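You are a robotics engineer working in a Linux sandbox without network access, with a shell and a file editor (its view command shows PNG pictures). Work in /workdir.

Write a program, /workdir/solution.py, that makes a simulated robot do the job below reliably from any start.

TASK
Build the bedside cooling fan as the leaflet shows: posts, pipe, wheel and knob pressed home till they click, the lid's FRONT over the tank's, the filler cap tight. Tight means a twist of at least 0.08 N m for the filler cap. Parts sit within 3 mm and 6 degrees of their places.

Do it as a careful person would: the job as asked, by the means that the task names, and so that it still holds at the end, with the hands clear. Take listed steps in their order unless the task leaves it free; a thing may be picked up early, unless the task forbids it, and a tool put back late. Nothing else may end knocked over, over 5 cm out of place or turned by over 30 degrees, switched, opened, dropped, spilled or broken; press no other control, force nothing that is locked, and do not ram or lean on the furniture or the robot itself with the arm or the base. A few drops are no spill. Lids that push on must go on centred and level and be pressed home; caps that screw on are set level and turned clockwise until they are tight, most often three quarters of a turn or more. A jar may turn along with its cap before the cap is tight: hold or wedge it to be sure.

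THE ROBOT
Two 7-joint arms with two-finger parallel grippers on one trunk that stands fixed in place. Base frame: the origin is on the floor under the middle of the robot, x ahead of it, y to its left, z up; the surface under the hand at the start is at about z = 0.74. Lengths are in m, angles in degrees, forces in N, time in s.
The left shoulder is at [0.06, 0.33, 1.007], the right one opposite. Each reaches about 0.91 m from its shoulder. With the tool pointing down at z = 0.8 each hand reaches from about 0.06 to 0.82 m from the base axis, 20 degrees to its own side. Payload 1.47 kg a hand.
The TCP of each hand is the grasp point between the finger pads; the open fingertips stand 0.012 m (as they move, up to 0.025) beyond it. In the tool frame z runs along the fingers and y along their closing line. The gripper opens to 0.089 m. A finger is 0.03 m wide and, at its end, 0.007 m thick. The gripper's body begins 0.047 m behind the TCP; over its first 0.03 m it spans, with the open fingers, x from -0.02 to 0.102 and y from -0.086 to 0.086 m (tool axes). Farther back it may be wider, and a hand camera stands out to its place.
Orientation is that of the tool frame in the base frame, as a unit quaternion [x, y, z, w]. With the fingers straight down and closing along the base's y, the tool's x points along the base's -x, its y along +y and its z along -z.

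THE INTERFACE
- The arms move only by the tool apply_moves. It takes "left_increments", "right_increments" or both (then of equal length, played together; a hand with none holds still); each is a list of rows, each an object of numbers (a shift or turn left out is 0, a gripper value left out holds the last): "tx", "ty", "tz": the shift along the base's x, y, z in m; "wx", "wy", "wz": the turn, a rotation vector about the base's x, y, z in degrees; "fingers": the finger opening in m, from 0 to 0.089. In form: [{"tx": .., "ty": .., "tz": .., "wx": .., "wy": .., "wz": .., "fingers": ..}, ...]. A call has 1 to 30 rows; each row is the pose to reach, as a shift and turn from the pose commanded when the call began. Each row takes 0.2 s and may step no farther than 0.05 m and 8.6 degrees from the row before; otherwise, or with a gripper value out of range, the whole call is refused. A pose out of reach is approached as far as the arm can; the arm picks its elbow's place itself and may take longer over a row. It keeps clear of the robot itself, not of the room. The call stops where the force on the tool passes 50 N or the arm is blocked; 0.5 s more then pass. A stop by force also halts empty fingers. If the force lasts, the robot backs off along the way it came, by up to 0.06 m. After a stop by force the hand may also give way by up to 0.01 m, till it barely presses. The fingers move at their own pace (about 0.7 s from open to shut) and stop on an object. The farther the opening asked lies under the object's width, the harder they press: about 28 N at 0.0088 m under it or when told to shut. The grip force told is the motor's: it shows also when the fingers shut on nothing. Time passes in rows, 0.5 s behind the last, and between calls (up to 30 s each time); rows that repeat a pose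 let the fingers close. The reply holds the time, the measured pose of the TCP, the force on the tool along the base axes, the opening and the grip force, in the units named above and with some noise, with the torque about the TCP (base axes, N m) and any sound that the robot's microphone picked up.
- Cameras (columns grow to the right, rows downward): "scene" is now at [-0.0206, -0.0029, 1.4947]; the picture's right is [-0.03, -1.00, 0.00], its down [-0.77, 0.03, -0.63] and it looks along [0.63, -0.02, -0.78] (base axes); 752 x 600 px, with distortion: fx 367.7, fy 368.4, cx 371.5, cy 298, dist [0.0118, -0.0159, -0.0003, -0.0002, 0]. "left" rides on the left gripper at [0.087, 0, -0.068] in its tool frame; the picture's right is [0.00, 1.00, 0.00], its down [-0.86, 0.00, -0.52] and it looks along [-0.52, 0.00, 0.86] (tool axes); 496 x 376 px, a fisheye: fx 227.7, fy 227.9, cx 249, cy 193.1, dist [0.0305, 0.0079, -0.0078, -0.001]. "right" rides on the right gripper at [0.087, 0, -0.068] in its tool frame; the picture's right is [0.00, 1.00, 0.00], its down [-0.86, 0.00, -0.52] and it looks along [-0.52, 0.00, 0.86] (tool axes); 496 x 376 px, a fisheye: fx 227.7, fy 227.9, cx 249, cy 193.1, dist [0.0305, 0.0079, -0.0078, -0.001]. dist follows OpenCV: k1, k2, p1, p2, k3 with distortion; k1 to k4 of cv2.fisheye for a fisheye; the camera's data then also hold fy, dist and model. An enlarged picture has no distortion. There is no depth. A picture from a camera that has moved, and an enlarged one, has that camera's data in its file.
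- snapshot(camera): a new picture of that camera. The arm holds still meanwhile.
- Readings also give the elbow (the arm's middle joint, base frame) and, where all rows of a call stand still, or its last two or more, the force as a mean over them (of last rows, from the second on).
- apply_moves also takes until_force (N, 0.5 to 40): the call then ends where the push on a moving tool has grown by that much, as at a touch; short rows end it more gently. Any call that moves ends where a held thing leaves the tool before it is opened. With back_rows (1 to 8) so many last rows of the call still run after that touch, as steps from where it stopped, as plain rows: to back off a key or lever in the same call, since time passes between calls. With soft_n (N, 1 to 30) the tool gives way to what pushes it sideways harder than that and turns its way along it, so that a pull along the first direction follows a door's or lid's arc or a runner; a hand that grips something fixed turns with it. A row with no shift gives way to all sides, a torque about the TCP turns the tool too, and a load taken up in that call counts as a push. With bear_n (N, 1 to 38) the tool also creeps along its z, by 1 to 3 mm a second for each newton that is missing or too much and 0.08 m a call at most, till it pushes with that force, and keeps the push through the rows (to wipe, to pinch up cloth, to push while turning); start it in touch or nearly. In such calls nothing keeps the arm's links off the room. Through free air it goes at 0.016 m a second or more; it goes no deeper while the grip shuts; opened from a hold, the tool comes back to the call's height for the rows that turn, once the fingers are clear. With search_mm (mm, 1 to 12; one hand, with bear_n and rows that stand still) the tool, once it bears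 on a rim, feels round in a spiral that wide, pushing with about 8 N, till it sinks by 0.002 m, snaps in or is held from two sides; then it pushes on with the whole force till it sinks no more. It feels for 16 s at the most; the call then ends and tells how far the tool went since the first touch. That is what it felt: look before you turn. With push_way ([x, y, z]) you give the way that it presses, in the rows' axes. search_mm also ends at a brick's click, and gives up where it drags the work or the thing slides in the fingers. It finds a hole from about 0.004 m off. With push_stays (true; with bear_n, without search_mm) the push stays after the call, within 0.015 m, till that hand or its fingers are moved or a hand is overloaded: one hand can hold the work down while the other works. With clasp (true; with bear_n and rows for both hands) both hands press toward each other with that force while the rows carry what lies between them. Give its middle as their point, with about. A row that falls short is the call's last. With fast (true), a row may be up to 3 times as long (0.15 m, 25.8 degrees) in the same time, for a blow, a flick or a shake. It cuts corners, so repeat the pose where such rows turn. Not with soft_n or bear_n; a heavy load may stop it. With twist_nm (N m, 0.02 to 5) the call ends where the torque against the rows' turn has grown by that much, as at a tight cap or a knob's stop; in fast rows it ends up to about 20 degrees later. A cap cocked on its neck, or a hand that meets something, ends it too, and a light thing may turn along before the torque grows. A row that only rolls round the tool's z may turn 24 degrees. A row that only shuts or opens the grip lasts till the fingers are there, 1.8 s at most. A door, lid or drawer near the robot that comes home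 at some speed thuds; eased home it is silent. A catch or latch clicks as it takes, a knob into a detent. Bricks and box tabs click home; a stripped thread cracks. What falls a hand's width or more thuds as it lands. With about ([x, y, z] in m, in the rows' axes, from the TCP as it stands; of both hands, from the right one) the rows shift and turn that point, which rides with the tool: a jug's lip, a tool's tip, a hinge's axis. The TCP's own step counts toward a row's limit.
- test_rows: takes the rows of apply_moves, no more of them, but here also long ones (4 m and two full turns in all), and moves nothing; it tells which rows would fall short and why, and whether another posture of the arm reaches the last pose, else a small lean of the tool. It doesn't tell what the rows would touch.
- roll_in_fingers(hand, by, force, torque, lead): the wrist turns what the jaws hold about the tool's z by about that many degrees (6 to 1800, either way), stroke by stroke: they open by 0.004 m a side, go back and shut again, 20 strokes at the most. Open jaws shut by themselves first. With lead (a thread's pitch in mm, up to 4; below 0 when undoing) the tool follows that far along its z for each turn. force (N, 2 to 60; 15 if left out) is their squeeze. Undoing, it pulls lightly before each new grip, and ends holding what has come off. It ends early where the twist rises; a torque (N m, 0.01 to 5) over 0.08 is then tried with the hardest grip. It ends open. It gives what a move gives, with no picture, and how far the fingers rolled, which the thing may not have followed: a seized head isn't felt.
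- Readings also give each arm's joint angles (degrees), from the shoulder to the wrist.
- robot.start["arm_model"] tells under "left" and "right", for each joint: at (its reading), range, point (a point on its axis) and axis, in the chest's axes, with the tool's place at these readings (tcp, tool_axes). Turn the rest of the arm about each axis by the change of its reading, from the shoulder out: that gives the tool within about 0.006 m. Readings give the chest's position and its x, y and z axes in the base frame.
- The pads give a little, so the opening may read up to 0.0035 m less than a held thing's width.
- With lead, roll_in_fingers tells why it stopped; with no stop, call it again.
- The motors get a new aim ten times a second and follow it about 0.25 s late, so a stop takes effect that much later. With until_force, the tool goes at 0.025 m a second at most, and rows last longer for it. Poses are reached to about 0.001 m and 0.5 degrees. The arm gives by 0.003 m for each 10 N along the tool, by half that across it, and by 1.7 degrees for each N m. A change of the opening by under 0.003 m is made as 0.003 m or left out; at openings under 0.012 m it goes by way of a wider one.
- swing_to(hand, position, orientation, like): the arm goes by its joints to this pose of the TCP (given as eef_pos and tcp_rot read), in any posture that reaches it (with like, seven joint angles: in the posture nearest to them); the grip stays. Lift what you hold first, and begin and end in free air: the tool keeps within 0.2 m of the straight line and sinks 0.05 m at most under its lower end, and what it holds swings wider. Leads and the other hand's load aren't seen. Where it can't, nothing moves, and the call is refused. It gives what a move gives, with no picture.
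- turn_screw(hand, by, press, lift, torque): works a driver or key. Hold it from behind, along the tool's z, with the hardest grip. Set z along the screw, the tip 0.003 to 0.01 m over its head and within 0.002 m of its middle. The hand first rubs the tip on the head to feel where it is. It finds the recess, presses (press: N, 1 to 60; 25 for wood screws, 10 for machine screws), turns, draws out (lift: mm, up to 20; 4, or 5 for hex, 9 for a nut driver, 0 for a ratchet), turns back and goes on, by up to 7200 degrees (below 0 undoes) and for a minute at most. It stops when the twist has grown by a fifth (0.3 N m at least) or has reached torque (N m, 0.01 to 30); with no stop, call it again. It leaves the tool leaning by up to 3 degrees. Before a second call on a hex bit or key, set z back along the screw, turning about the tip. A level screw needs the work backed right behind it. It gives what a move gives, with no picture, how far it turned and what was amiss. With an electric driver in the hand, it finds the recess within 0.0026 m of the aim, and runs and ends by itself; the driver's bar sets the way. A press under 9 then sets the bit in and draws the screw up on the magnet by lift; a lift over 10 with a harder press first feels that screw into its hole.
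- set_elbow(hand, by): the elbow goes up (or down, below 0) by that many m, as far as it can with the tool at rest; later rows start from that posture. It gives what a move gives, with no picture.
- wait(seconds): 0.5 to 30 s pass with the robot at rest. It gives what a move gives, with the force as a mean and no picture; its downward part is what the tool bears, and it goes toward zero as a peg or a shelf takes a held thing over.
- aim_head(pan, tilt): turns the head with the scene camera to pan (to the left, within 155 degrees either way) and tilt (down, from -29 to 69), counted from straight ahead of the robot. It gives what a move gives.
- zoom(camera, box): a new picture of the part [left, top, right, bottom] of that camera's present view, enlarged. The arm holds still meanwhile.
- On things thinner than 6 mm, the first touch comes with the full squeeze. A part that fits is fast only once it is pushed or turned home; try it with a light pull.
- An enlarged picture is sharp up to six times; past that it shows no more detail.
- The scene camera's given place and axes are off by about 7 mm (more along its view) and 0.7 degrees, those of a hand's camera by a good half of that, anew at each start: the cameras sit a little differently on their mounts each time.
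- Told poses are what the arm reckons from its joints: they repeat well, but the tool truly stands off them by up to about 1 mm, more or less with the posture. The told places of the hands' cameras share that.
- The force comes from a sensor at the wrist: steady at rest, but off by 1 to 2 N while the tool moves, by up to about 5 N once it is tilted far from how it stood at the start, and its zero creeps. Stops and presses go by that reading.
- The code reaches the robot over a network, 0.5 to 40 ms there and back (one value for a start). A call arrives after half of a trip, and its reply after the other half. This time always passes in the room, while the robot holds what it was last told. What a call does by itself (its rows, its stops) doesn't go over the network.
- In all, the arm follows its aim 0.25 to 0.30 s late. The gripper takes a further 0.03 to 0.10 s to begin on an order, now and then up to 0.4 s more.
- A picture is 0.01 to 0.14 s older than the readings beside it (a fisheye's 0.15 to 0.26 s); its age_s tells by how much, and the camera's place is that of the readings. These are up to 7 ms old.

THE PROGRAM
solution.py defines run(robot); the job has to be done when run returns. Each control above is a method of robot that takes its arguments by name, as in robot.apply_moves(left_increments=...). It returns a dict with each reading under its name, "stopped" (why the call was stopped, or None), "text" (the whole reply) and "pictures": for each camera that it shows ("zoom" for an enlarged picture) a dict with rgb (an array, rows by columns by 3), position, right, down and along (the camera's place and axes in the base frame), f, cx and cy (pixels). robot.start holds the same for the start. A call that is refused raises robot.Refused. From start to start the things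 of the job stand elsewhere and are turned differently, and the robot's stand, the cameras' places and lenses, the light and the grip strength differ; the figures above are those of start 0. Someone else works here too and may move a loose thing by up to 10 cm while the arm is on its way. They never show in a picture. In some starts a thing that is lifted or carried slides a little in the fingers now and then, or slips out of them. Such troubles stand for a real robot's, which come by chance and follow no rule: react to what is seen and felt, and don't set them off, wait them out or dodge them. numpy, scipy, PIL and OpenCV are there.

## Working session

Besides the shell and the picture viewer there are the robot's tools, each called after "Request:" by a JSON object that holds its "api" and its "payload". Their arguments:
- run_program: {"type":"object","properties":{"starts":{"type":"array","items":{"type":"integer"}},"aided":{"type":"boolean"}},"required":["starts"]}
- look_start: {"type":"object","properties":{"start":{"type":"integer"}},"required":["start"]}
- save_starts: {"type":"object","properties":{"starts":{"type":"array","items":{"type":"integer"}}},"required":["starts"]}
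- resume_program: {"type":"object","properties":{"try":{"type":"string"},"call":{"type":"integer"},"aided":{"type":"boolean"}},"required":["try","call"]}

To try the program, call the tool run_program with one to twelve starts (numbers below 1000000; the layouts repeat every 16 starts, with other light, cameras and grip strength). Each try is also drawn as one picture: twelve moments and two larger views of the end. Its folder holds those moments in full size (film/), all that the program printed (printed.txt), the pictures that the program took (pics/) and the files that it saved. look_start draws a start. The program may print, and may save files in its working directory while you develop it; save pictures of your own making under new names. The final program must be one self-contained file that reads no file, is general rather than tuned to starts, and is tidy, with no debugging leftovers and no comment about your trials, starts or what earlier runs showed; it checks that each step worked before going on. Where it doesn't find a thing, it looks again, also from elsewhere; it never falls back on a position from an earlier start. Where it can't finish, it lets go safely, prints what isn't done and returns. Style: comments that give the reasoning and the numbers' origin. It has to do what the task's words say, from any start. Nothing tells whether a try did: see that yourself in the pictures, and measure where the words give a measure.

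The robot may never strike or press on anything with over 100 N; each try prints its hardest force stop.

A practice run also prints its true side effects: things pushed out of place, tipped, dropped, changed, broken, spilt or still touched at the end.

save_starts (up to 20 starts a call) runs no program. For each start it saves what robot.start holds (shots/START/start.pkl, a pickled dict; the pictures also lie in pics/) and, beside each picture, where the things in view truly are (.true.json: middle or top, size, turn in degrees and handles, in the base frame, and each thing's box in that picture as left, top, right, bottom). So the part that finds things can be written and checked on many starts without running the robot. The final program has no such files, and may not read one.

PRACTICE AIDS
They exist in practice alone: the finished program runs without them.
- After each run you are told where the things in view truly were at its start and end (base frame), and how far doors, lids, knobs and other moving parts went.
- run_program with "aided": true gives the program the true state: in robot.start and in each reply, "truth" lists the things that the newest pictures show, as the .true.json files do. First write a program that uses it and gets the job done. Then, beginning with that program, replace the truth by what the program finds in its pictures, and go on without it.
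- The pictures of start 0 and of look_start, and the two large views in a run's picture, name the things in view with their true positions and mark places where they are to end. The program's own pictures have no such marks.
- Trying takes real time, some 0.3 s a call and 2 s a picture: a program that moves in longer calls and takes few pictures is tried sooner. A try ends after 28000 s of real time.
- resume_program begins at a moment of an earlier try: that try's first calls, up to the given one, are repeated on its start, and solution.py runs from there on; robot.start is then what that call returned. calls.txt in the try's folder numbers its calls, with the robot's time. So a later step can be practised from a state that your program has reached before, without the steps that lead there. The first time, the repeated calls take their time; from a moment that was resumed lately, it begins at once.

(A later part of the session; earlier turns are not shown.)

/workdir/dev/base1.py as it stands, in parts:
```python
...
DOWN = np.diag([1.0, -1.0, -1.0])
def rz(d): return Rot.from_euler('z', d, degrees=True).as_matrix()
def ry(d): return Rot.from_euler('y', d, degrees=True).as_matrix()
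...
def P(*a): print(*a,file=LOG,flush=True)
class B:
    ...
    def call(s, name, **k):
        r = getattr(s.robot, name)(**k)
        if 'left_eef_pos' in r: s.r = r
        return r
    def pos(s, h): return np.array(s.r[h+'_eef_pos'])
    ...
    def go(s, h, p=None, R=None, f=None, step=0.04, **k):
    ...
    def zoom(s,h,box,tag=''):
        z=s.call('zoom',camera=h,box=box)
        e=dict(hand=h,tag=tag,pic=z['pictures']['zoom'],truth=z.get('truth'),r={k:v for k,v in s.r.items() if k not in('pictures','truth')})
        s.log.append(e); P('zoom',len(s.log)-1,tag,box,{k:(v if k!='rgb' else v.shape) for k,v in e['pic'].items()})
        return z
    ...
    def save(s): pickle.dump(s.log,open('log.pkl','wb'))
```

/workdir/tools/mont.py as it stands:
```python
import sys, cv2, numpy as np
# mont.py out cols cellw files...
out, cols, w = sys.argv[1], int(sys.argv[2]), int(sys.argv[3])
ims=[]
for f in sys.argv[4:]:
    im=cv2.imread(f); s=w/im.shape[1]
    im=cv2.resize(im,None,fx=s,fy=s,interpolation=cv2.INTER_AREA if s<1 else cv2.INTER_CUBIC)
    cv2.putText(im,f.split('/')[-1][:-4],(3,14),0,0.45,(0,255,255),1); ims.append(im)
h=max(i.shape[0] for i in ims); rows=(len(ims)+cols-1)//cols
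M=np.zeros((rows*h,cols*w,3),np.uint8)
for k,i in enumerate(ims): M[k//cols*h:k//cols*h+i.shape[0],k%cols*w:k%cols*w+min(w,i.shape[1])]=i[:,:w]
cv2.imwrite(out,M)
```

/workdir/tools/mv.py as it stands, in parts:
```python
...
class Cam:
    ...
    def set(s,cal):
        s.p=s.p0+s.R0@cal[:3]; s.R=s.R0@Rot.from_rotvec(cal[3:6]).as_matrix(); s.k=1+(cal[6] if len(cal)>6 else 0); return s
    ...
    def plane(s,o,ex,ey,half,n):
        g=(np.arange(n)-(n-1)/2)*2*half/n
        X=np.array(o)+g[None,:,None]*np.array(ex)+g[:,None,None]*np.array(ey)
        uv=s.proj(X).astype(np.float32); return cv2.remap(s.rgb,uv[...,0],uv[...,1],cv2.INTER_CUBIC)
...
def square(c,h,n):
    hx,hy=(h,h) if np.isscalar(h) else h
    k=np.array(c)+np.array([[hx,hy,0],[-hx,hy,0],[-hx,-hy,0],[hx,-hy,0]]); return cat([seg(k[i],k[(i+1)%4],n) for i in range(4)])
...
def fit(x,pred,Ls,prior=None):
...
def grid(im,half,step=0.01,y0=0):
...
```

View /workdir/tmp/a.png

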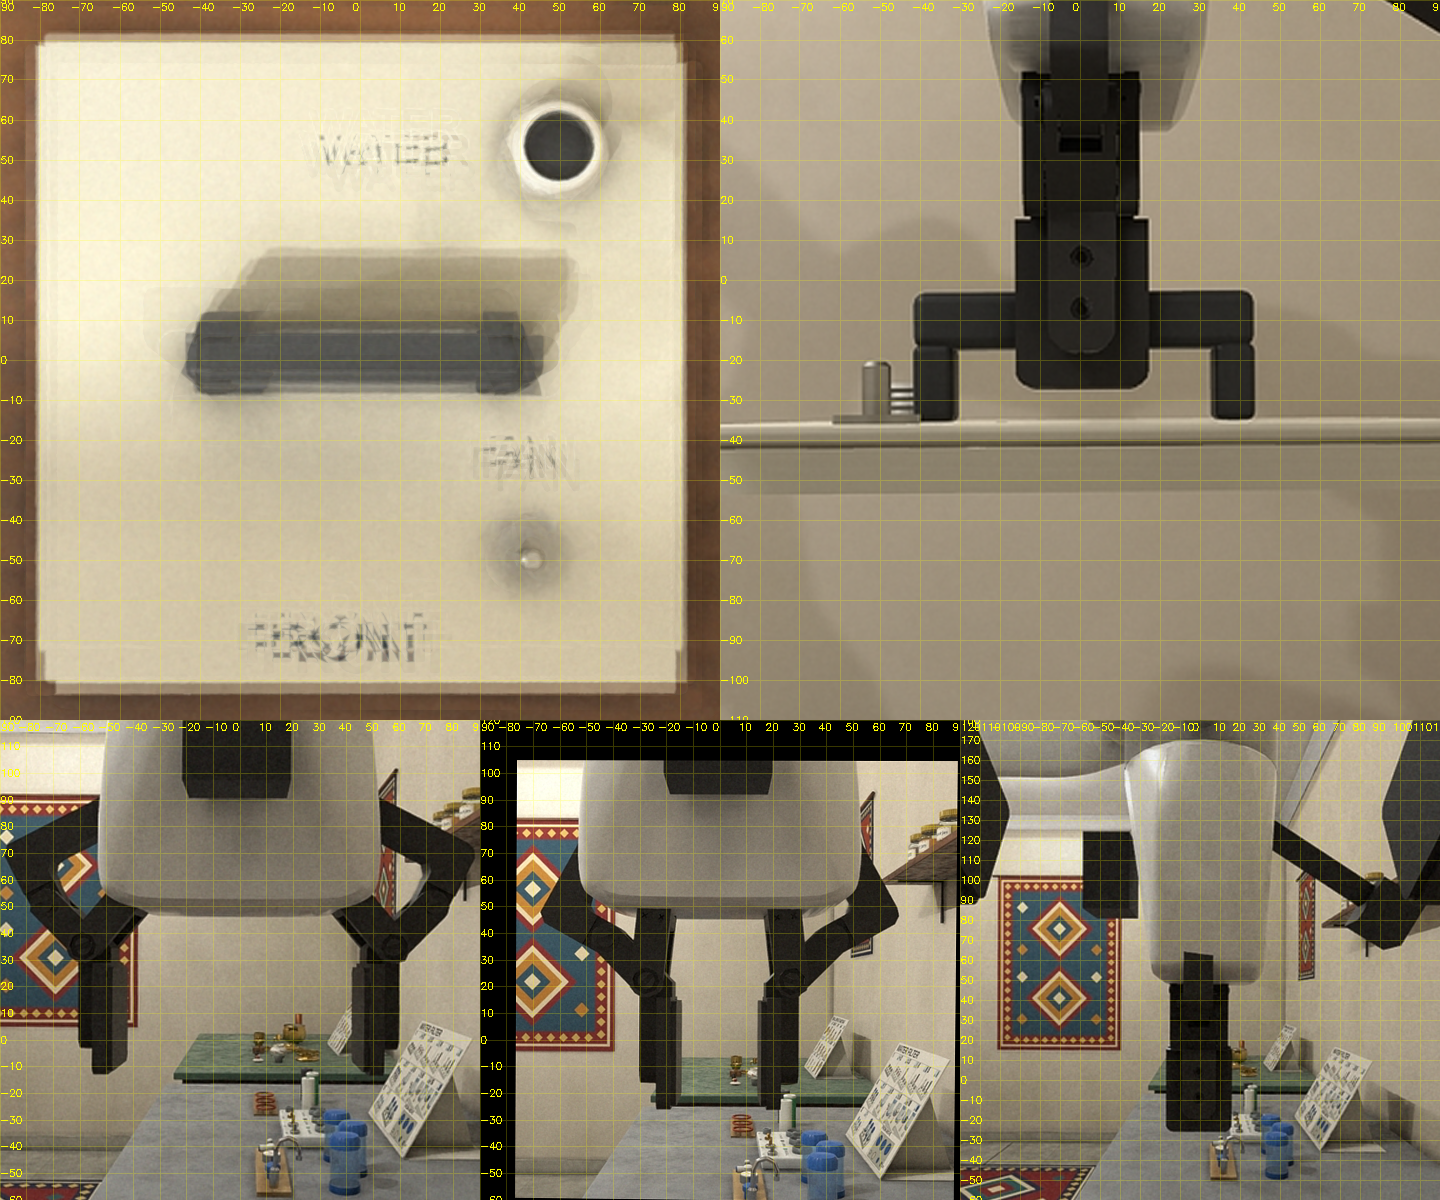

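```bash
cd /workdir
cat > dev/e5.py <<'EOF'
def ori(h,p,yaw,lean,rel=True):
    S=np.array([0.06,0.33 if h=='left' else -0.33]); hd=np.degrees(np.arctan2(p[1]-S[1],p[0]-S[0]))
    return rz(hd)@ry(-lean)@rz(yaw if rel else yaw-hd)@DOWN
def run(robot):
    b=B(robot)
    try:
        for h,sg in (('left',1),('right',-1)):
            p=[0.33,0.56*sg,1.10]
            try: r=b.call('swing_to',hand=h,position=p,orientation=list(Rot.from_matrix(ori(h,p,0,0)).as_quat()),like=[-40,-20,0,115,0,80,0]); P('park',r['stopped'],r[h+'_joint angles'],r[h+'_eef_pos'])
            except robot.Refused as e: P('refused',e); return
        c=robot.start['pictures']['scene']; R=np.array([c['right'],c['down'],c['along']]).T
        for y in (0.42,0.0,-0.42):
            X=np.array([[x,y+dy,z] for x in(0.34,0.92) for dy in(-0.25,0.25) for z in(0.74,0.80)]); Y=(X-c['position'])@R; uv=c['f']*Y[:,:2]/Y[:,2:]+[c['cx'],c['cy']]
            b.zoom('scene',[int(v) for v in np.clip(np.r_[uv.min(0),uv.max(0)],0,[752,600,752,600])],'tile')
        T=np.array(b.T('tank')['centre'])+[0,0,0.009]
        def shot(h,p,R,X,half,tag,f):
            b.go(h,p,R,f)
            Y=R.T@(X-b.pos(h))-[0.087,0,-0.068]; Y=np.array([[0,1,0],[-0.856,0,-0.517],[-0.517,0,0.856]])@Y
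            th=np.arctan2(np.hypot(Y[0],Y[1]),Y[2]); uv=228*th*Y[:2]/np.hypot(Y[0],Y[1])+[249,193]; a=228*np.arctan(half/np.linalg.norm(Y))
            return b.zoom(h,[int(v) for v in np.clip(np.r_[uv-a,uv+a],0,[496,376,496,376])],tag)
        for h,sg in (('left',1),('right',-1)):
            S=np.array([0.06,0.33*sg]); d=np.linalg.norm(T[:2]-S); lean=max(8,(d-0.62)*200)
            for yaw,l,off,f in ((0,35,[0.0,0,0.17],0.089),(-85,lean,[0.0,0.04,0.16],0.089),(85,lean,[0.0,-0.04,0.16],0.089),(0,lean,[0.05,0.06,0.16],0.06),(0,lean,[0.05,-0.06,0.16],0.06)):
                R=ori(h,T,yaw,l)
                if yaw==85: b.go(h,None,ori(h,T,0,l))
                shot(h,T-R@np.array(off)*[1,1,1] if abs(yaw)<1 else T-R@(np.array(off)*[1,-1,1]),R,T,0.135,'cal',f)
                if yaw==-85 or off[1]==0.06: b.zoom(h,[135,160,365,370],'fingers')
            b.go(h,[0.5,0.2*sg,1.0],DOWN)
            seen=set()
            for t in b.truth:
                n=t['name']; p=np.array(t['centre'])
                if 'tank' in n or (p[1]>0.03)!=(sg>0) or n in seen: continue
                seen.add(n); p[2]=t['foot_top_z'][1]
                d=np.linalg.norm(p[:2]-S); lean=min(40,max(0,(d-0.68)*240))
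                flat=any(k in n for k in('pad','panel','grille','post','lid'))
                R=rz(t['yaw']+(90 if 'post' in n else 0))@ry(-lean if 'lid' not in n else 0)@DOWN if flat else ori(h,p,0,lean)
                q=p-R[:,2]*(0.075 if 'lid' not in n else 0.13); z=0.94 if sg>0 else 0.88
                if b.pos(h)[2]<z-0.01: b.go(h,np.r_[b.pos(h)[:2],z])
                if q[2]<z-0.01: b.go(h,np.r_[q[:2],z],R)
                shot(h,q,R,(p+t['centre'])/2,max(t['size'])*0.6+0.03,n,0.035 if flat else min(0.089,t['size'][0]+0.025))
            b.go(h,np.r_[b.pos(h)[:2]*0.9+S*0.1,1.0])
            p=[0.33,0.56*sg,1.10]; b.go(h,p,ori(h,p,0,0))
    finally:
        b.log.append(dict(tag='truth',truth=b.truth,hand=None)); b.save()
EOF
cat dev/base1.py dev/e5.py > solution.py
```

```text
(no output)
```

Request:
{"api": "run_program", "payload": {"starts": [19,21,23,29,30,17], "aided": true}}

```text
start 19: the program ran to its end; ended at 87 s after 67 calls; force stops 0; side effects: none; picture: runs/007_start19/film.png
truly, at the start (base frame, m): fan tank middle [0.566, 0.118, 0.771], turned 179.0 degrees; pump basket middle [0.521, 0.272, 0.758], turned 5.0 degrees; water pump middle [0.441, -0.094, 0.771], turned -125.0 degrees; level float middle [0.51, -0.069, 0.751], turned -123.0 degrees; fan motor middle [0.499, -0.377, 0.767], turned -117.0 degrees; straw pad middle [0.586, 0.543, 0.815], turned -13.0 degrees; straw pad middle [0.576, 0.498, 0.815], turned -13.0 degrees; straw pad middle [0.565, 0.454, 0.815], turned -13.0 degrees; louvred side panel middle [0.708, 0.361, 0.805], turned -8.0 degrees; louvred side panel middle [0.703, 0.319, 0.805], turned -8.0 degrees; louvred side panel middle [0.698, 0.285, 0.805], turned -8.0 degrees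; front grille middle [0.693, 0.248, 0.805], turned -8.0 degrees; fan lid middle [0.649, -0.239, 0.762], turned -94.0 degrees; sprinkler pipe middle [0.462, 0.25, 0.753], turned 55.0 degrees; blower wheel middle [0.71, -0.018, 0.771], turned -50.0 degrees; corner post middle [0.45, 0.48, 0.817], turned -90.0 degrees
truly, at the end (base frame, m): fan tank middle [0.566, 0.118, 0.771], turned 179.0 degrees; pump basket middle [0.521, 0.272, 0.758], turned 5.0 degrees; water pump middle [0.441, -0.094, 0.771], turned -125.0 degrees; level float middle [0.51, -0.069, 0.751], turned -123.0 degrees; fan motor middle [0.499, -0.377, 0.767], turned -117.0 degrees; straw pad middle [0.586, 0.543, 0.815], turned -13.0 degrees; straw pad middle [0.576, 0.498, 0.815], turned -13.0 degrees; straw pad middle [0.565, 0.454, 0.815], turned -13.0 degrees; louvred side panel middle [0.708, 0.361, 0.805], turned -8.0 degrees; louvred side panel middle [0.703, 0.319, 0.805], turned -8.0 degrees; louvred side panel middle [0.698, 0.285, 0.805], turned -8.0 degrees; front grille middle [0.693, 0.248, 0.805], turned -8.0 degrees; fan lid middle [0.649, -0.239, 0.762], turned -94.0 degrees; sprinkler pipe middle [0.462, 0.25, 0.753], turned 55.0 degrees; blower wheel middle [0.71, -0.018, 0.771], turned -50.0 degrees; corner post middle [0.45, 0.48, 0.817], turned -90.0 degrees

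start 21: the program ran to its end; ended at 86 s after 67 calls; force stops 0; side effects: none; picture: runs/007_start21/film.png
truly, at the start (base frame, m): fan tank middle [0.575, -0.065, 0.771], turned -90.0 degrees; pump basket middle [0.436, 0.003, 0.758], turned 4.0 degrees; water pump middle [0.472, -0.234, 0.771], turned 106.0 degrees; level float middle [0.425, -0.125, 0.751], turned 17.0 degrees; fan motor middle [0.756, -0.135, 0.767], turned 8.0 degrees; straw pad middle [0.556, 0.385, 0.815], turned 10.0 degrees; straw pad middle [0.564, 0.34, 0.815], turned 10.0 degrees; straw pad middle [0.571, 0.294, 0.815], turned 10.0 degrees; louvred side panel middle [0.628, 0.196, 0.805], turned -29.0 degrees; louvred side panel middle [0.607, 0.159, 0.805], turned -29.0 degrees; louvred side panel middle [0.591, 0.129, 0.805], turned -29.0 degrees; front grille middle [0.573, 0.096, 0.805], turned -29.0 degrees; fan lid middle [0.644, -0.381, 0.762], turned -115.0 degrees; sprinkler pipe middle [0.427, 0.076, 0.75], turned -93.0 degrees; blower wheel middle [0.687, -0.211, 0.771], turned -75.0 degrees; corner post middle [0.436, 0.367, 0.817], turned -84.0 degrees
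truly, at the end (base frame, m): fan tank middle [0.575, -0.065, 0.771], turned -90.0 degrees; pump basket middle [0.436, 0.003, 0.758], turned 4.0 degrees; water pump middle [0.472, -0.234, 0.771], turned 106.0 degrees; level float middle [0.425, -0.125, 0.751], turned 17.0 degrees; fan motor middle [0.756, -0.135, 0.767], turned 8.0 degrees; straw pad middle [0.556, 0.385, 0.815], turned 10.0 degrees; straw pad middle [0.564, 0.34, 0.815], turned 10.0 degrees; straw pad middle [0.571, 0.294, 0.815], turned 10.0 degrees; louvred side panel middle [0.628, 0.196, 0.805], turned -29.0 degrees; louvred side panel middle [0.607, 0.159, 0.805], turned -29.0 degrees; louvred side panel middle [0.591, 0.129, 0.805], turned -29.0 degrees; front grille middle [0.573, 0.096, 0.805], turned -29.0 degrees; fan lid middle [0.644, -0.381, 0.762], turned -115.0 degrees; sprinkler pipe middle [0.427, 0.076, 0.75], turned -93.0 degrees; blower wheel middle [0.687, -0.211, 0.771], turned -75.0 degrees; corner post middle [0.436, 0.367, 0.817], turned -84.0 degrees

start 23: the program ran to its end; ended at 86 s after 67 calls; force stops 0; side effects: none; picture: runs/007_start23/film.png
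truly, at the start (base frame, m): fan tank middle [0.64, -0.015, 0.771], turned -81.0 degrees; pump basket middle [0.501, 0.024, 0.758], turned 166.0 degrees; water pump middle [0.467, -0.087, 0.771], turned -151.0 degrees; level float middle [0.536, -0.524, 0.751], turned 33.0 degrees; fan motor middle [0.581, -0.156, 0.767], turned -66.0 degrees; straw pad middle [0.598, 0.467, 0.815], turned -14.0 degrees; straw pad middle [0.587, 0.422, 0.815], turned -14.0 degrees; straw pad middle [0.576, 0.378, 0.815], turned -14.0 degrees; louvred side panel middle [0.661, 0.282, 0.805], turned -3.0 degrees; louvred side panel middle [0.658, 0.239, 0.805], turned -3.0 degrees; louvred side panel middle [0.657, 0.206, 0.805], turned -3.0 degrees; front grille middle [0.655, 0.168, 0.805], turned -3.0 degrees; fan lid middle [0.72, -0.341, 0.762], turned -93.0 degrees; sprinkler pipe middle [0.449, 0.172, 0.752], turned -43.0 degrees; blower wheel middle [0.67, -0.173, 0.771], turned -148.0 degrees; corner post middle [0.436, 0.384, 0.817], turned -91.0 degrees
truly, at the end (base frame, m): fan tank middle [0.64, -0.015, 0.771], turned -81.0 degrees; pump basket middle [0.501, 0.024, 0.758], turned 166.0 degrees; water pump middle [0.467, -0.087, 0.771], turned -151.0 degrees; level float middle [0.536, -0.524, 0.751], turned 33.0 degrees; fan motor middle [0.581, -0.156, 0.767], turned -66.0 degrees; straw pad middle [0.598, 0.467, 0.815], turned -14.0 degrees; straw pad middle [0.587, 0.422, 0.815], turned -14.0 degrees; straw pad middle [0.576, 0.378, 0.815], turned -14.0 degrees; louvred side panel middle [0.661, 0.282, 0.805], turned -3.0 degrees; louvred side panel middle [0.658, 0.239, 0.805], turned -3.0 degrees; louvred side panel middle [0.657, 0.206, 0.805], turned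 -3.0 degrees; front grille middle [0.655, 0.168, 0.805], turned -3.0 degrees; fan lid middle [0.72, -0.341, 0.762], turned -93.0 degrees; sprinkler pipe middle [0.449, 0.172, 0.752], turned -43.0 degrees; blower wheel middle [0.67, -0.173, 0.771], turned -148.0 degrees; corner post middle [0.436, 0.384, 0.817], turned -91.0 degrees

start 29: the program ran to its end; ended at 83 s after 67 calls; force stops 0; side effects: none; picture: runs/007_start29/film.png
truly, at the start (base frame, m): fan tank middle [0.647, -0.04, 0.771], turned -80.0 degrees; pump basket middle [0.437, -0.242, 0.758], turned -12.0 degrees; water pump middle [0.509, -0.234, 0.771], turned 140.0 degrees; level float middle [0.742, -0.177, 0.751], turned -159.0 degrees; fan motor middle [0.43, -0.093, 0.767], turned 155.0 degrees; straw pad middle [0.681, 0.376, 0.815], turned 4.0 degrees; straw pad middle [0.684, 0.33, 0.815], turned 4.0 degrees; straw pad middle [0.687, 0.284, 0.815], turned 4.0 degrees; louvred side panel middle [0.617, 0.223, 0.805], turned 6.0 degrees; louvred side panel middle [0.622, 0.181, 0.805], turned 6.0 degrees; louvred side panel middle [0.625, 0.147, 0.805], turned 6.0 degrees; front grille middle [0.63, 0.11, 0.805], turned 6.0 degrees; fan lid middle [0.68, -0.402, 0.762], turned -84.0 degrees; sprinkler pipe middle [0.477, 0.093, 0.791], turned -83.0 degrees; blower wheel middle [0.583, -0.229, 0.771], turned -95.0 degrees; corner post middle [0.452, 0.291, 0.817], turned -83.0 degrees
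truly, at the end (base frame, m): fan tank middle [0.647, -0.04, 0.771], turned -80.0 degrees; pump basket middle [0.437, -0.242, 0.758], turned -12.0 degrees; water pump middle [0.509, -0.234, 0.771], turned 140.0 degrees; level float middle [0.742, -0.177, 0.751], turned -159.0 degrees; fan motor middle [0.43, -0.093, 0.767], turned 155.0 degrees; straw pad middle [0.681, 0.376, 0.815], turned 4.0 degrees; straw pad middle [0.684, 0.33, 0.815], turned 4.0 degrees; straw pad middle [0.687, 0.284, 0.815], turned 4.0 degrees; louvred side panel middle [0.617, 0.223, 0.805], turned 6.0 degrees; louvred side panel middle [0.622, 0.181, 0.805], turned 6.0 degrees; louvred side panel middle [0.625, 0.147, 0.805], turned 6.0 degrees; front grille middle [0.63, 0.11, 0.805], turned 6.0 degrees; fan lid middle [0.68, -0.402, 0.762], turned -84.0 degrees; sprinkler pipe middle [0.477, 0.093, 0.791], turned -83.0 degrees; blower wheel middle [0.583, -0.229, 0.771], turned -95.0 degrees; corner post middle [0.452, 0.291, 0.817], turned -83.0 degrees

start 30: the program ran to its end; ended at 95 s after 67 calls; force stops 0; side effects: none; picture: runs/007_start30/film.png
truly, at the start (base frame, m): fan tank middle [0.706, -0.003, 0.771], turned -89.0 degrees; pump basket middle [0.562, -0.065, 0.758], turned 148.0 degrees; water pump middle [0.588, -0.389, 0.771], turned 9.0 degrees; level float middle [0.575, 0.084, 0.751], turned 90.0 degrees; fan motor middle [0.847, -0.01, 0.767], turned -84.0 degrees; straw pad middle [0.725, 0.429, 0.815], turned -17.0 degrees; straw pad middle [0.711, 0.385, 0.815], turned -17.0 degrees; straw pad middle [0.698, 0.341, 0.815], turned -17.0 degrees; louvred side panel middle [0.694, 0.256, 0.805], turned 6.0 degrees;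 louvred side panel middle [0.699, 0.214, 0.805], turned 6.0 degrees; louvred side panel middle [0.703, 0.18, 0.805], turned 6.0 degrees; front grille middle [0.707, 0.143, 0.805], turned 6.0 degrees; fan lid middle [0.73, -0.355, 0.762], turned 105.0 degrees; sprinkler pipe middle [0.538, 0.146, 0.75], turned 177.0 degrees; blower wheel middle [0.773, -0.146, 0.771], turned -62.0 degrees; corner post middle [0.546, 0.418, 0.817], turned -90.0 degrees
truly, at the end (base frame, m): fan tank middle [0.706, -0.003, 0.771], turned -89.0 degrees; pump basket middle [0.562, -0.065, 0.758], turned 148.0 degrees; water pump middle [0.588, -0.389, 0.771], turned 9.0 degrees; level float middle [0.575, 0.084, 0.751], turned 90.0 degrees; fan motor middle [0.847, -0.01, 0.767], turned -84.0 degrees; straw pad middle [0.725, 0.429, 0.815], turned -17.0 degrees; straw pad middle [0.711, 0.385, 0.815], turned -17.0 degrees; straw pad middle [0.698, 0.341, 0.815], turned -17.0 degrees; louvred side panel middle [0.694, 0.256, 0.805], turned 6.0 degrees; louvred side panel middle [0.699, 0.214, 0.805], turned 6.0 degrees; louvred side panel middle [0.703, 0.18, 0.805], turned 6.0 degrees; front grille middle [0.707, 0.143, 0.805], turned 6.0 degrees; fan lid middle [0.73, -0.355, 0.762], turned 105.0 degrees; sprinkler pipe middle [0.538, 0.146, 0.75], turned 177.0 degrees; blower wheel middle [0.773, -0.146, 0.771], turned -62.0 degrees; corner post middle [0.546, 0.418, 0.817], turned -90.0 degrees

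start 17: the program ran to its end; ended at 88 s after 69 calls; force stops 0; side effects: none; picture: runs/007_start17/film.png
truly, at the start (base frame, m): fan tank middle [0.648, 0.081, 0.771], turned -100.0 degrees; pump basket middle [0.416, 0.129, 0.758], turned -170.0 degrees; water pump middle [0.508, 0.062, 0.771], turned -163.0 degrees; level float middle [0.459, -0.007, 0.751], turned -164.0 degrees; fan motor middle [0.493, -0.273, 0.767], turned 73.0 degrees; straw pad middle [0.625, 0.537, 0.815], turned -27.0 degrees; straw pad middle [0.604, 0.496, 0.815], turned -27.0 degrees; straw pad middle [0.583, 0.455, 0.815], turned -27.0 degrees; louvred side panel middle [0.572, 0.38, 0.805], turned 2.0 degrees; louvred side panel middle [0.574, 0.338, 0.805], turned 2.0 degrees; louvred side panel middle [0.575, 0.304, 0.805], turned 2.0 degrees; front grille middle [0.577, 0.266, 0.805], turned 2.0 degrees; fan lid middle [0.648, -0.247, 0.762], turned -78.0 degrees; sprinkler pipe middle [0.503, 0.169, 0.75], turned -64.0 degrees; blower wheel middle [0.663, -0.076, 0.771], turned 17.0 degrees; corner post middle [0.456, 0.481, 0.817], turned -99.0 degrees
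truly, at the end (base frame, m): fan tank middle [0.648, 0.081, 0.771], turned -100.0 degrees; pump basket middle [0.416, 0.129, 0.758], turned -170.0 degrees; water pump middle [0.508, 0.062, 0.771], turned -163.0 degrees; level float middle [0.459, -0.007, 0.751], turned -164.0 degrees; fan motor middle [0.493, -0.273, 0.767], turned 73.0 degrees; straw pad middle [0.625, 0.537, 0.815], turned -27.0 degrees; straw pad middle [0.604, 0.496, 0.815], turned -27.0 degrees; straw pad middle [0.583, 0.455, 0.815], turned -27.0 degrees; louvred side panel middle [0.572, 0.38, 0.805], turned 2.0 degrees; louvred side panel middle [0.574, 0.338, 0.805], turned 2.0 degrees; louvred side panel middle [0.575, 0.304, 0.805], turned 2.0 degrees; front grille middle [0.577, 0.266, 0.805], turned 2.0 degrees; fan lid middle [0.648, -0.247, 0.762], turned -78.0 degrees; sprinkler pipe middle [0.503, 0.169, 0.75], turned -64.0 degrees; blower wheel middle [0.663, -0.076, 0.771], turned 17.0 degrees; corner post middle [0.456, 0.481, 0.817], turned -99.0 degrees
```

```bash
cd /workdir; ls runs; grep -h "^park\|^refused\|stopped" runs/*_start{19,21,23,29,30,17}/log.txt | cut -c1-200; python3 tools/mont.py tmp/a.png 7 220 runs/*_start19/pics/*zoom.png
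```

```text
002_start0
003_start0
004_start10
005_start10
006_start10
007_start17
007_start19
007_start21
007_start23
007_start29
007_start30
park None [-40.0, -23.6, -0.4, 118.2, 0.0, 85.3, 0.1] [0.3299, 0.5603, 1.0998]
park None [-40.0, -23.7, -0.4, 118.3, -0.1, 85.3, 0.1] [0.3298, -0.5603, 1.1001]
park None [-39.7, -23.5, -0.7, 118.0, -0.1, 85.6, -0.1] [0.3295, 0.5604, 1.1001]
park None [-40.3, -23.5, -0.1, 117.9, 0.0, 85.6, 0.1] [0.3302, -0.5599, 1.1008]
park None [-39.7, -23.5, -0.7, 118.1, -0.2, 85.6, 0.2] [0.3294, 0.56, 1.0996]
park None [-40.1, -23.7, -0.3, 118.3, 0.0, 85.2, -0.1] [0.3297, -0.5601, 1.0994]
park None [-40.0, -23.5, -0.5, 118.1, -0.1, 85.5, 0.1] [0.3294, 0.5604, 1.0995]
park None [-40.2, -23.3, -0.1, 117.9, -0.2, 85.6, 0.0] [0.3302, -0.5604, 1.1001]
park None [-39.9, -23.6, -0.5, 118.1, 0.1, 85.4, 0.1] [0.33, 0.5601, 1.1002]
park None [-40.3, -23.6, 0.0, 118.1, -0.2, 85.4, 0.3] [0.3299, -0.5604, 1.0996]
park None [-40.2, -23.5, -0.4, 118.0, 0.1, 85.5, 0.0] [0.33, 0.5605, 1.1001]
park None [-39.9, -23.3, -0.5, 117.9, -0.2, 85.6, 0.3] [0.3298, -0.5606, 1.1001]
```

View /workdir/tmp/a.png

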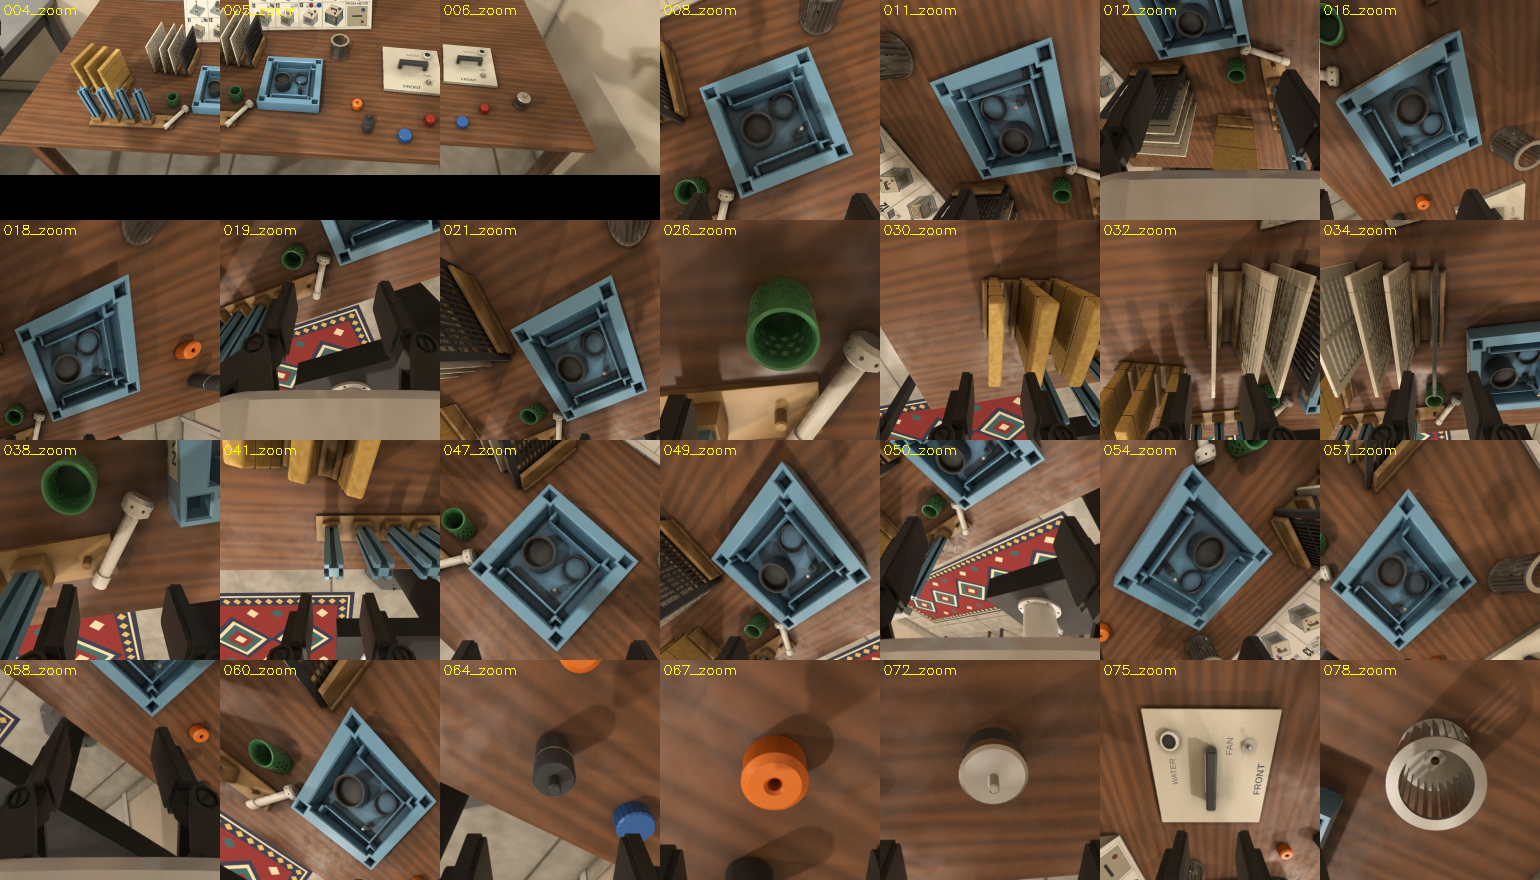

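```bash
cd /workdir
cat > tools/t5.py <<'EOF'
from mv import *
import io, contextlib
def q(*a,**k):
    with contextlib.redirect_stdout(io.StringIO()) as s: r=fit(*a,**k)
    q.m=s.getvalue().split()[2][:5]; return r
out={}
a=np.radians(31.15); M=np.array([[0,1,0],[-np.cos(a),0,-np.sin(a)],[-np.sin(a),0,np.cos(a)]]).T
for s in (17,19,21,23,29,30):
  L=pickle.load(open(f'runs/007_start{s}/log.pkl','rb')); t=L[-1]['truth'][0]
  for h in('left','right'):
    V=[Cam(l['pic']) for l in L if l['tag']=='cal' and l['hand']==h]
    for c in V:
        f=c.img; c.full=f; c.img=np.repeat(200*np.clip((f[...,2]-f[...,0])/(f[...,2]+f[...,0]+1),-.25,.05)[...,None],3,2).astype(np.float32)
    def pred(x):
        X,T=square([0,0,x[4]],x[3],25); R=rz(np.degrees(x[2])); X=X@R.T+[x[0],x[1],0.74]; T=T@R.T
        return [(c.set(x[5:11]),X,T) for c in V]
    x=np.r_[t['centre'][:2],np.radians(t['yaw']),0.0838,0.040,np.zeros(6)]
    pr=lambda x:np.r_[(x[3]-0.0838)*1e5,x[5:8]/0.004*3,x[8:]/0.008*3,(x[4]-.04)/0.001*3]
    for c in V: c.img=c.full
    x=q(x,pred,[20,14,10,8,4],pr)
    x=q(x,pred,[3,2,2]); m=q.m
    b=np.mean([np.array(l['r'][h+'_eef_pos'])-(c.p0-c.R0@M.T@[0.0866,0,-0.068]) for l,c in [(l,Cam(l['pic'])) for l in L if l['hand']==h]],0)
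    print(s,h,m,'dxy',(x[:2]-t['centre'][:2])*1e3,'dyaw %.2f'%(np.degrees(x[2])-t['yaw']),x[3:5]*1e3,(x[5:]*1e3).round(1),'eef-cam',(b*1e3).round(1)); out[s,h]=x
pickle.dump(out,open('tmp/cal7.pkl','wb'))
ims=[]
for s,h in((17,'left'),(21,'right'),(23,'left')):
  L=pickle.load(open(f'runs/007_start{s}/log.pkl','rb'))
  l=[l for l in L if l['tag']=='fingers' and l['hand']==h][0]; c=Cam(l['pic'],out[s,h][5:]); Rt=c.R0@M.T; p=c.p0-Rt@[0.0866,0,-0.068]
  ims.append(grid(c.plane(p+Rt@[0.015,0,0],Rt[:,1],-Rt[:,2],0.065,520),0.065))
cv2.imwrite('tmp/a.png',np.hstack(ims)[130:420])
EOF
python3 tools/t5.py
```

```text
17 left 0.231 dxy [-0.4459  1.7329] dyaw 0.16 [82.4103 40.4069] [-1.2  2.8  3.6  1.3 -0.3 -7.4] eef-cam [0.6 0.7 1.4]
17 right 0.271 dxy [0.8953 1.7917] dyaw -0.07 [84.7754 37.0356] [ 1.5 -2.3  4.  -4.3 10.3 -3.2] eef-cam [ 0.1 -0.4 -0. ]
19 left 0.099 dxy [-0.9995 -0.572 ] dyaw 0.08 [84.7503 43.9455] [-6.1  2.3 -7.  -7.2  6.4 -2.3] eef-cam [0.3 0.5 1.5]
19 right 0.131 dxy [ 0.0611 -0.6509] dyaw 0.24 [84.2226 40.741 ] [-2.8 -1.7  4.6  4.2  5.9 -5.5] eef-cam [ 0.1 -0.5 -0. ]
21 left 0.287 dxy [ 0.0324 -1.2325] dyaw -0.07 [84.4494 41.1543] [  1.   -0.2 -11.5  -1.    4.9  -2.1] eef-cam [-0.2  0.9  1.6]
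21 right 0.222 dxy [-1.0469  0.197 ] dyaw 0.23 [83.9082 40.7566] [ 4.3  0.9  3.4  4.4 -6.3 10.8] eef-cam [ 0.2  0.  -0.1]
23 left 0.288 dxy [0.6746 1.5335] dyaw 0.11 [82.3447 39.1333] [ 0.1 -3.8  2.6  3.7 -1.7  7.4] eef-cam [-0.6  0.5  1.4]
23 right 0.223 dxy [0.629  0.7202] dyaw 0.46 [86.0511 45.8181] [-0.9  2.1 -2.3  4.2  0.7 -3. ] eef-cam [ 0.2  0.1 -0.1]
29 left 0.109 dxy [1.2909 1.017 ] dyaw -0.10 [83.7268 38.5686] [ 1.4  2.   4.4 -1.7  3.7  2.2] eef-cam [-1.   0.6  1.9]
29 right 0.170 dxy [-1.4431  1.4832] dyaw 0.19 [83.6326 40.7226] [ 4.6  2.7 -0.  -0.5  7.4  4.9] eef-cam [ 0.3 -0.2 -0.2]
30 left 0.123 dxy [-3.2307  2.9892] dyaw 0.42 [83.6033 47.9912] [ -4.4   9.  -16.3  -2.3   7.2  -9.7] eef-cam [-1.   0.   1.9]
30 right 0.162 dxy [1.2998 1.5468] dyaw -0.20 [85.0198 36.9448] [ 2.  -0.5  5.9  3.2 -9.4  7.4] eef-cam [ 0.2  0.4 -0.2]
```

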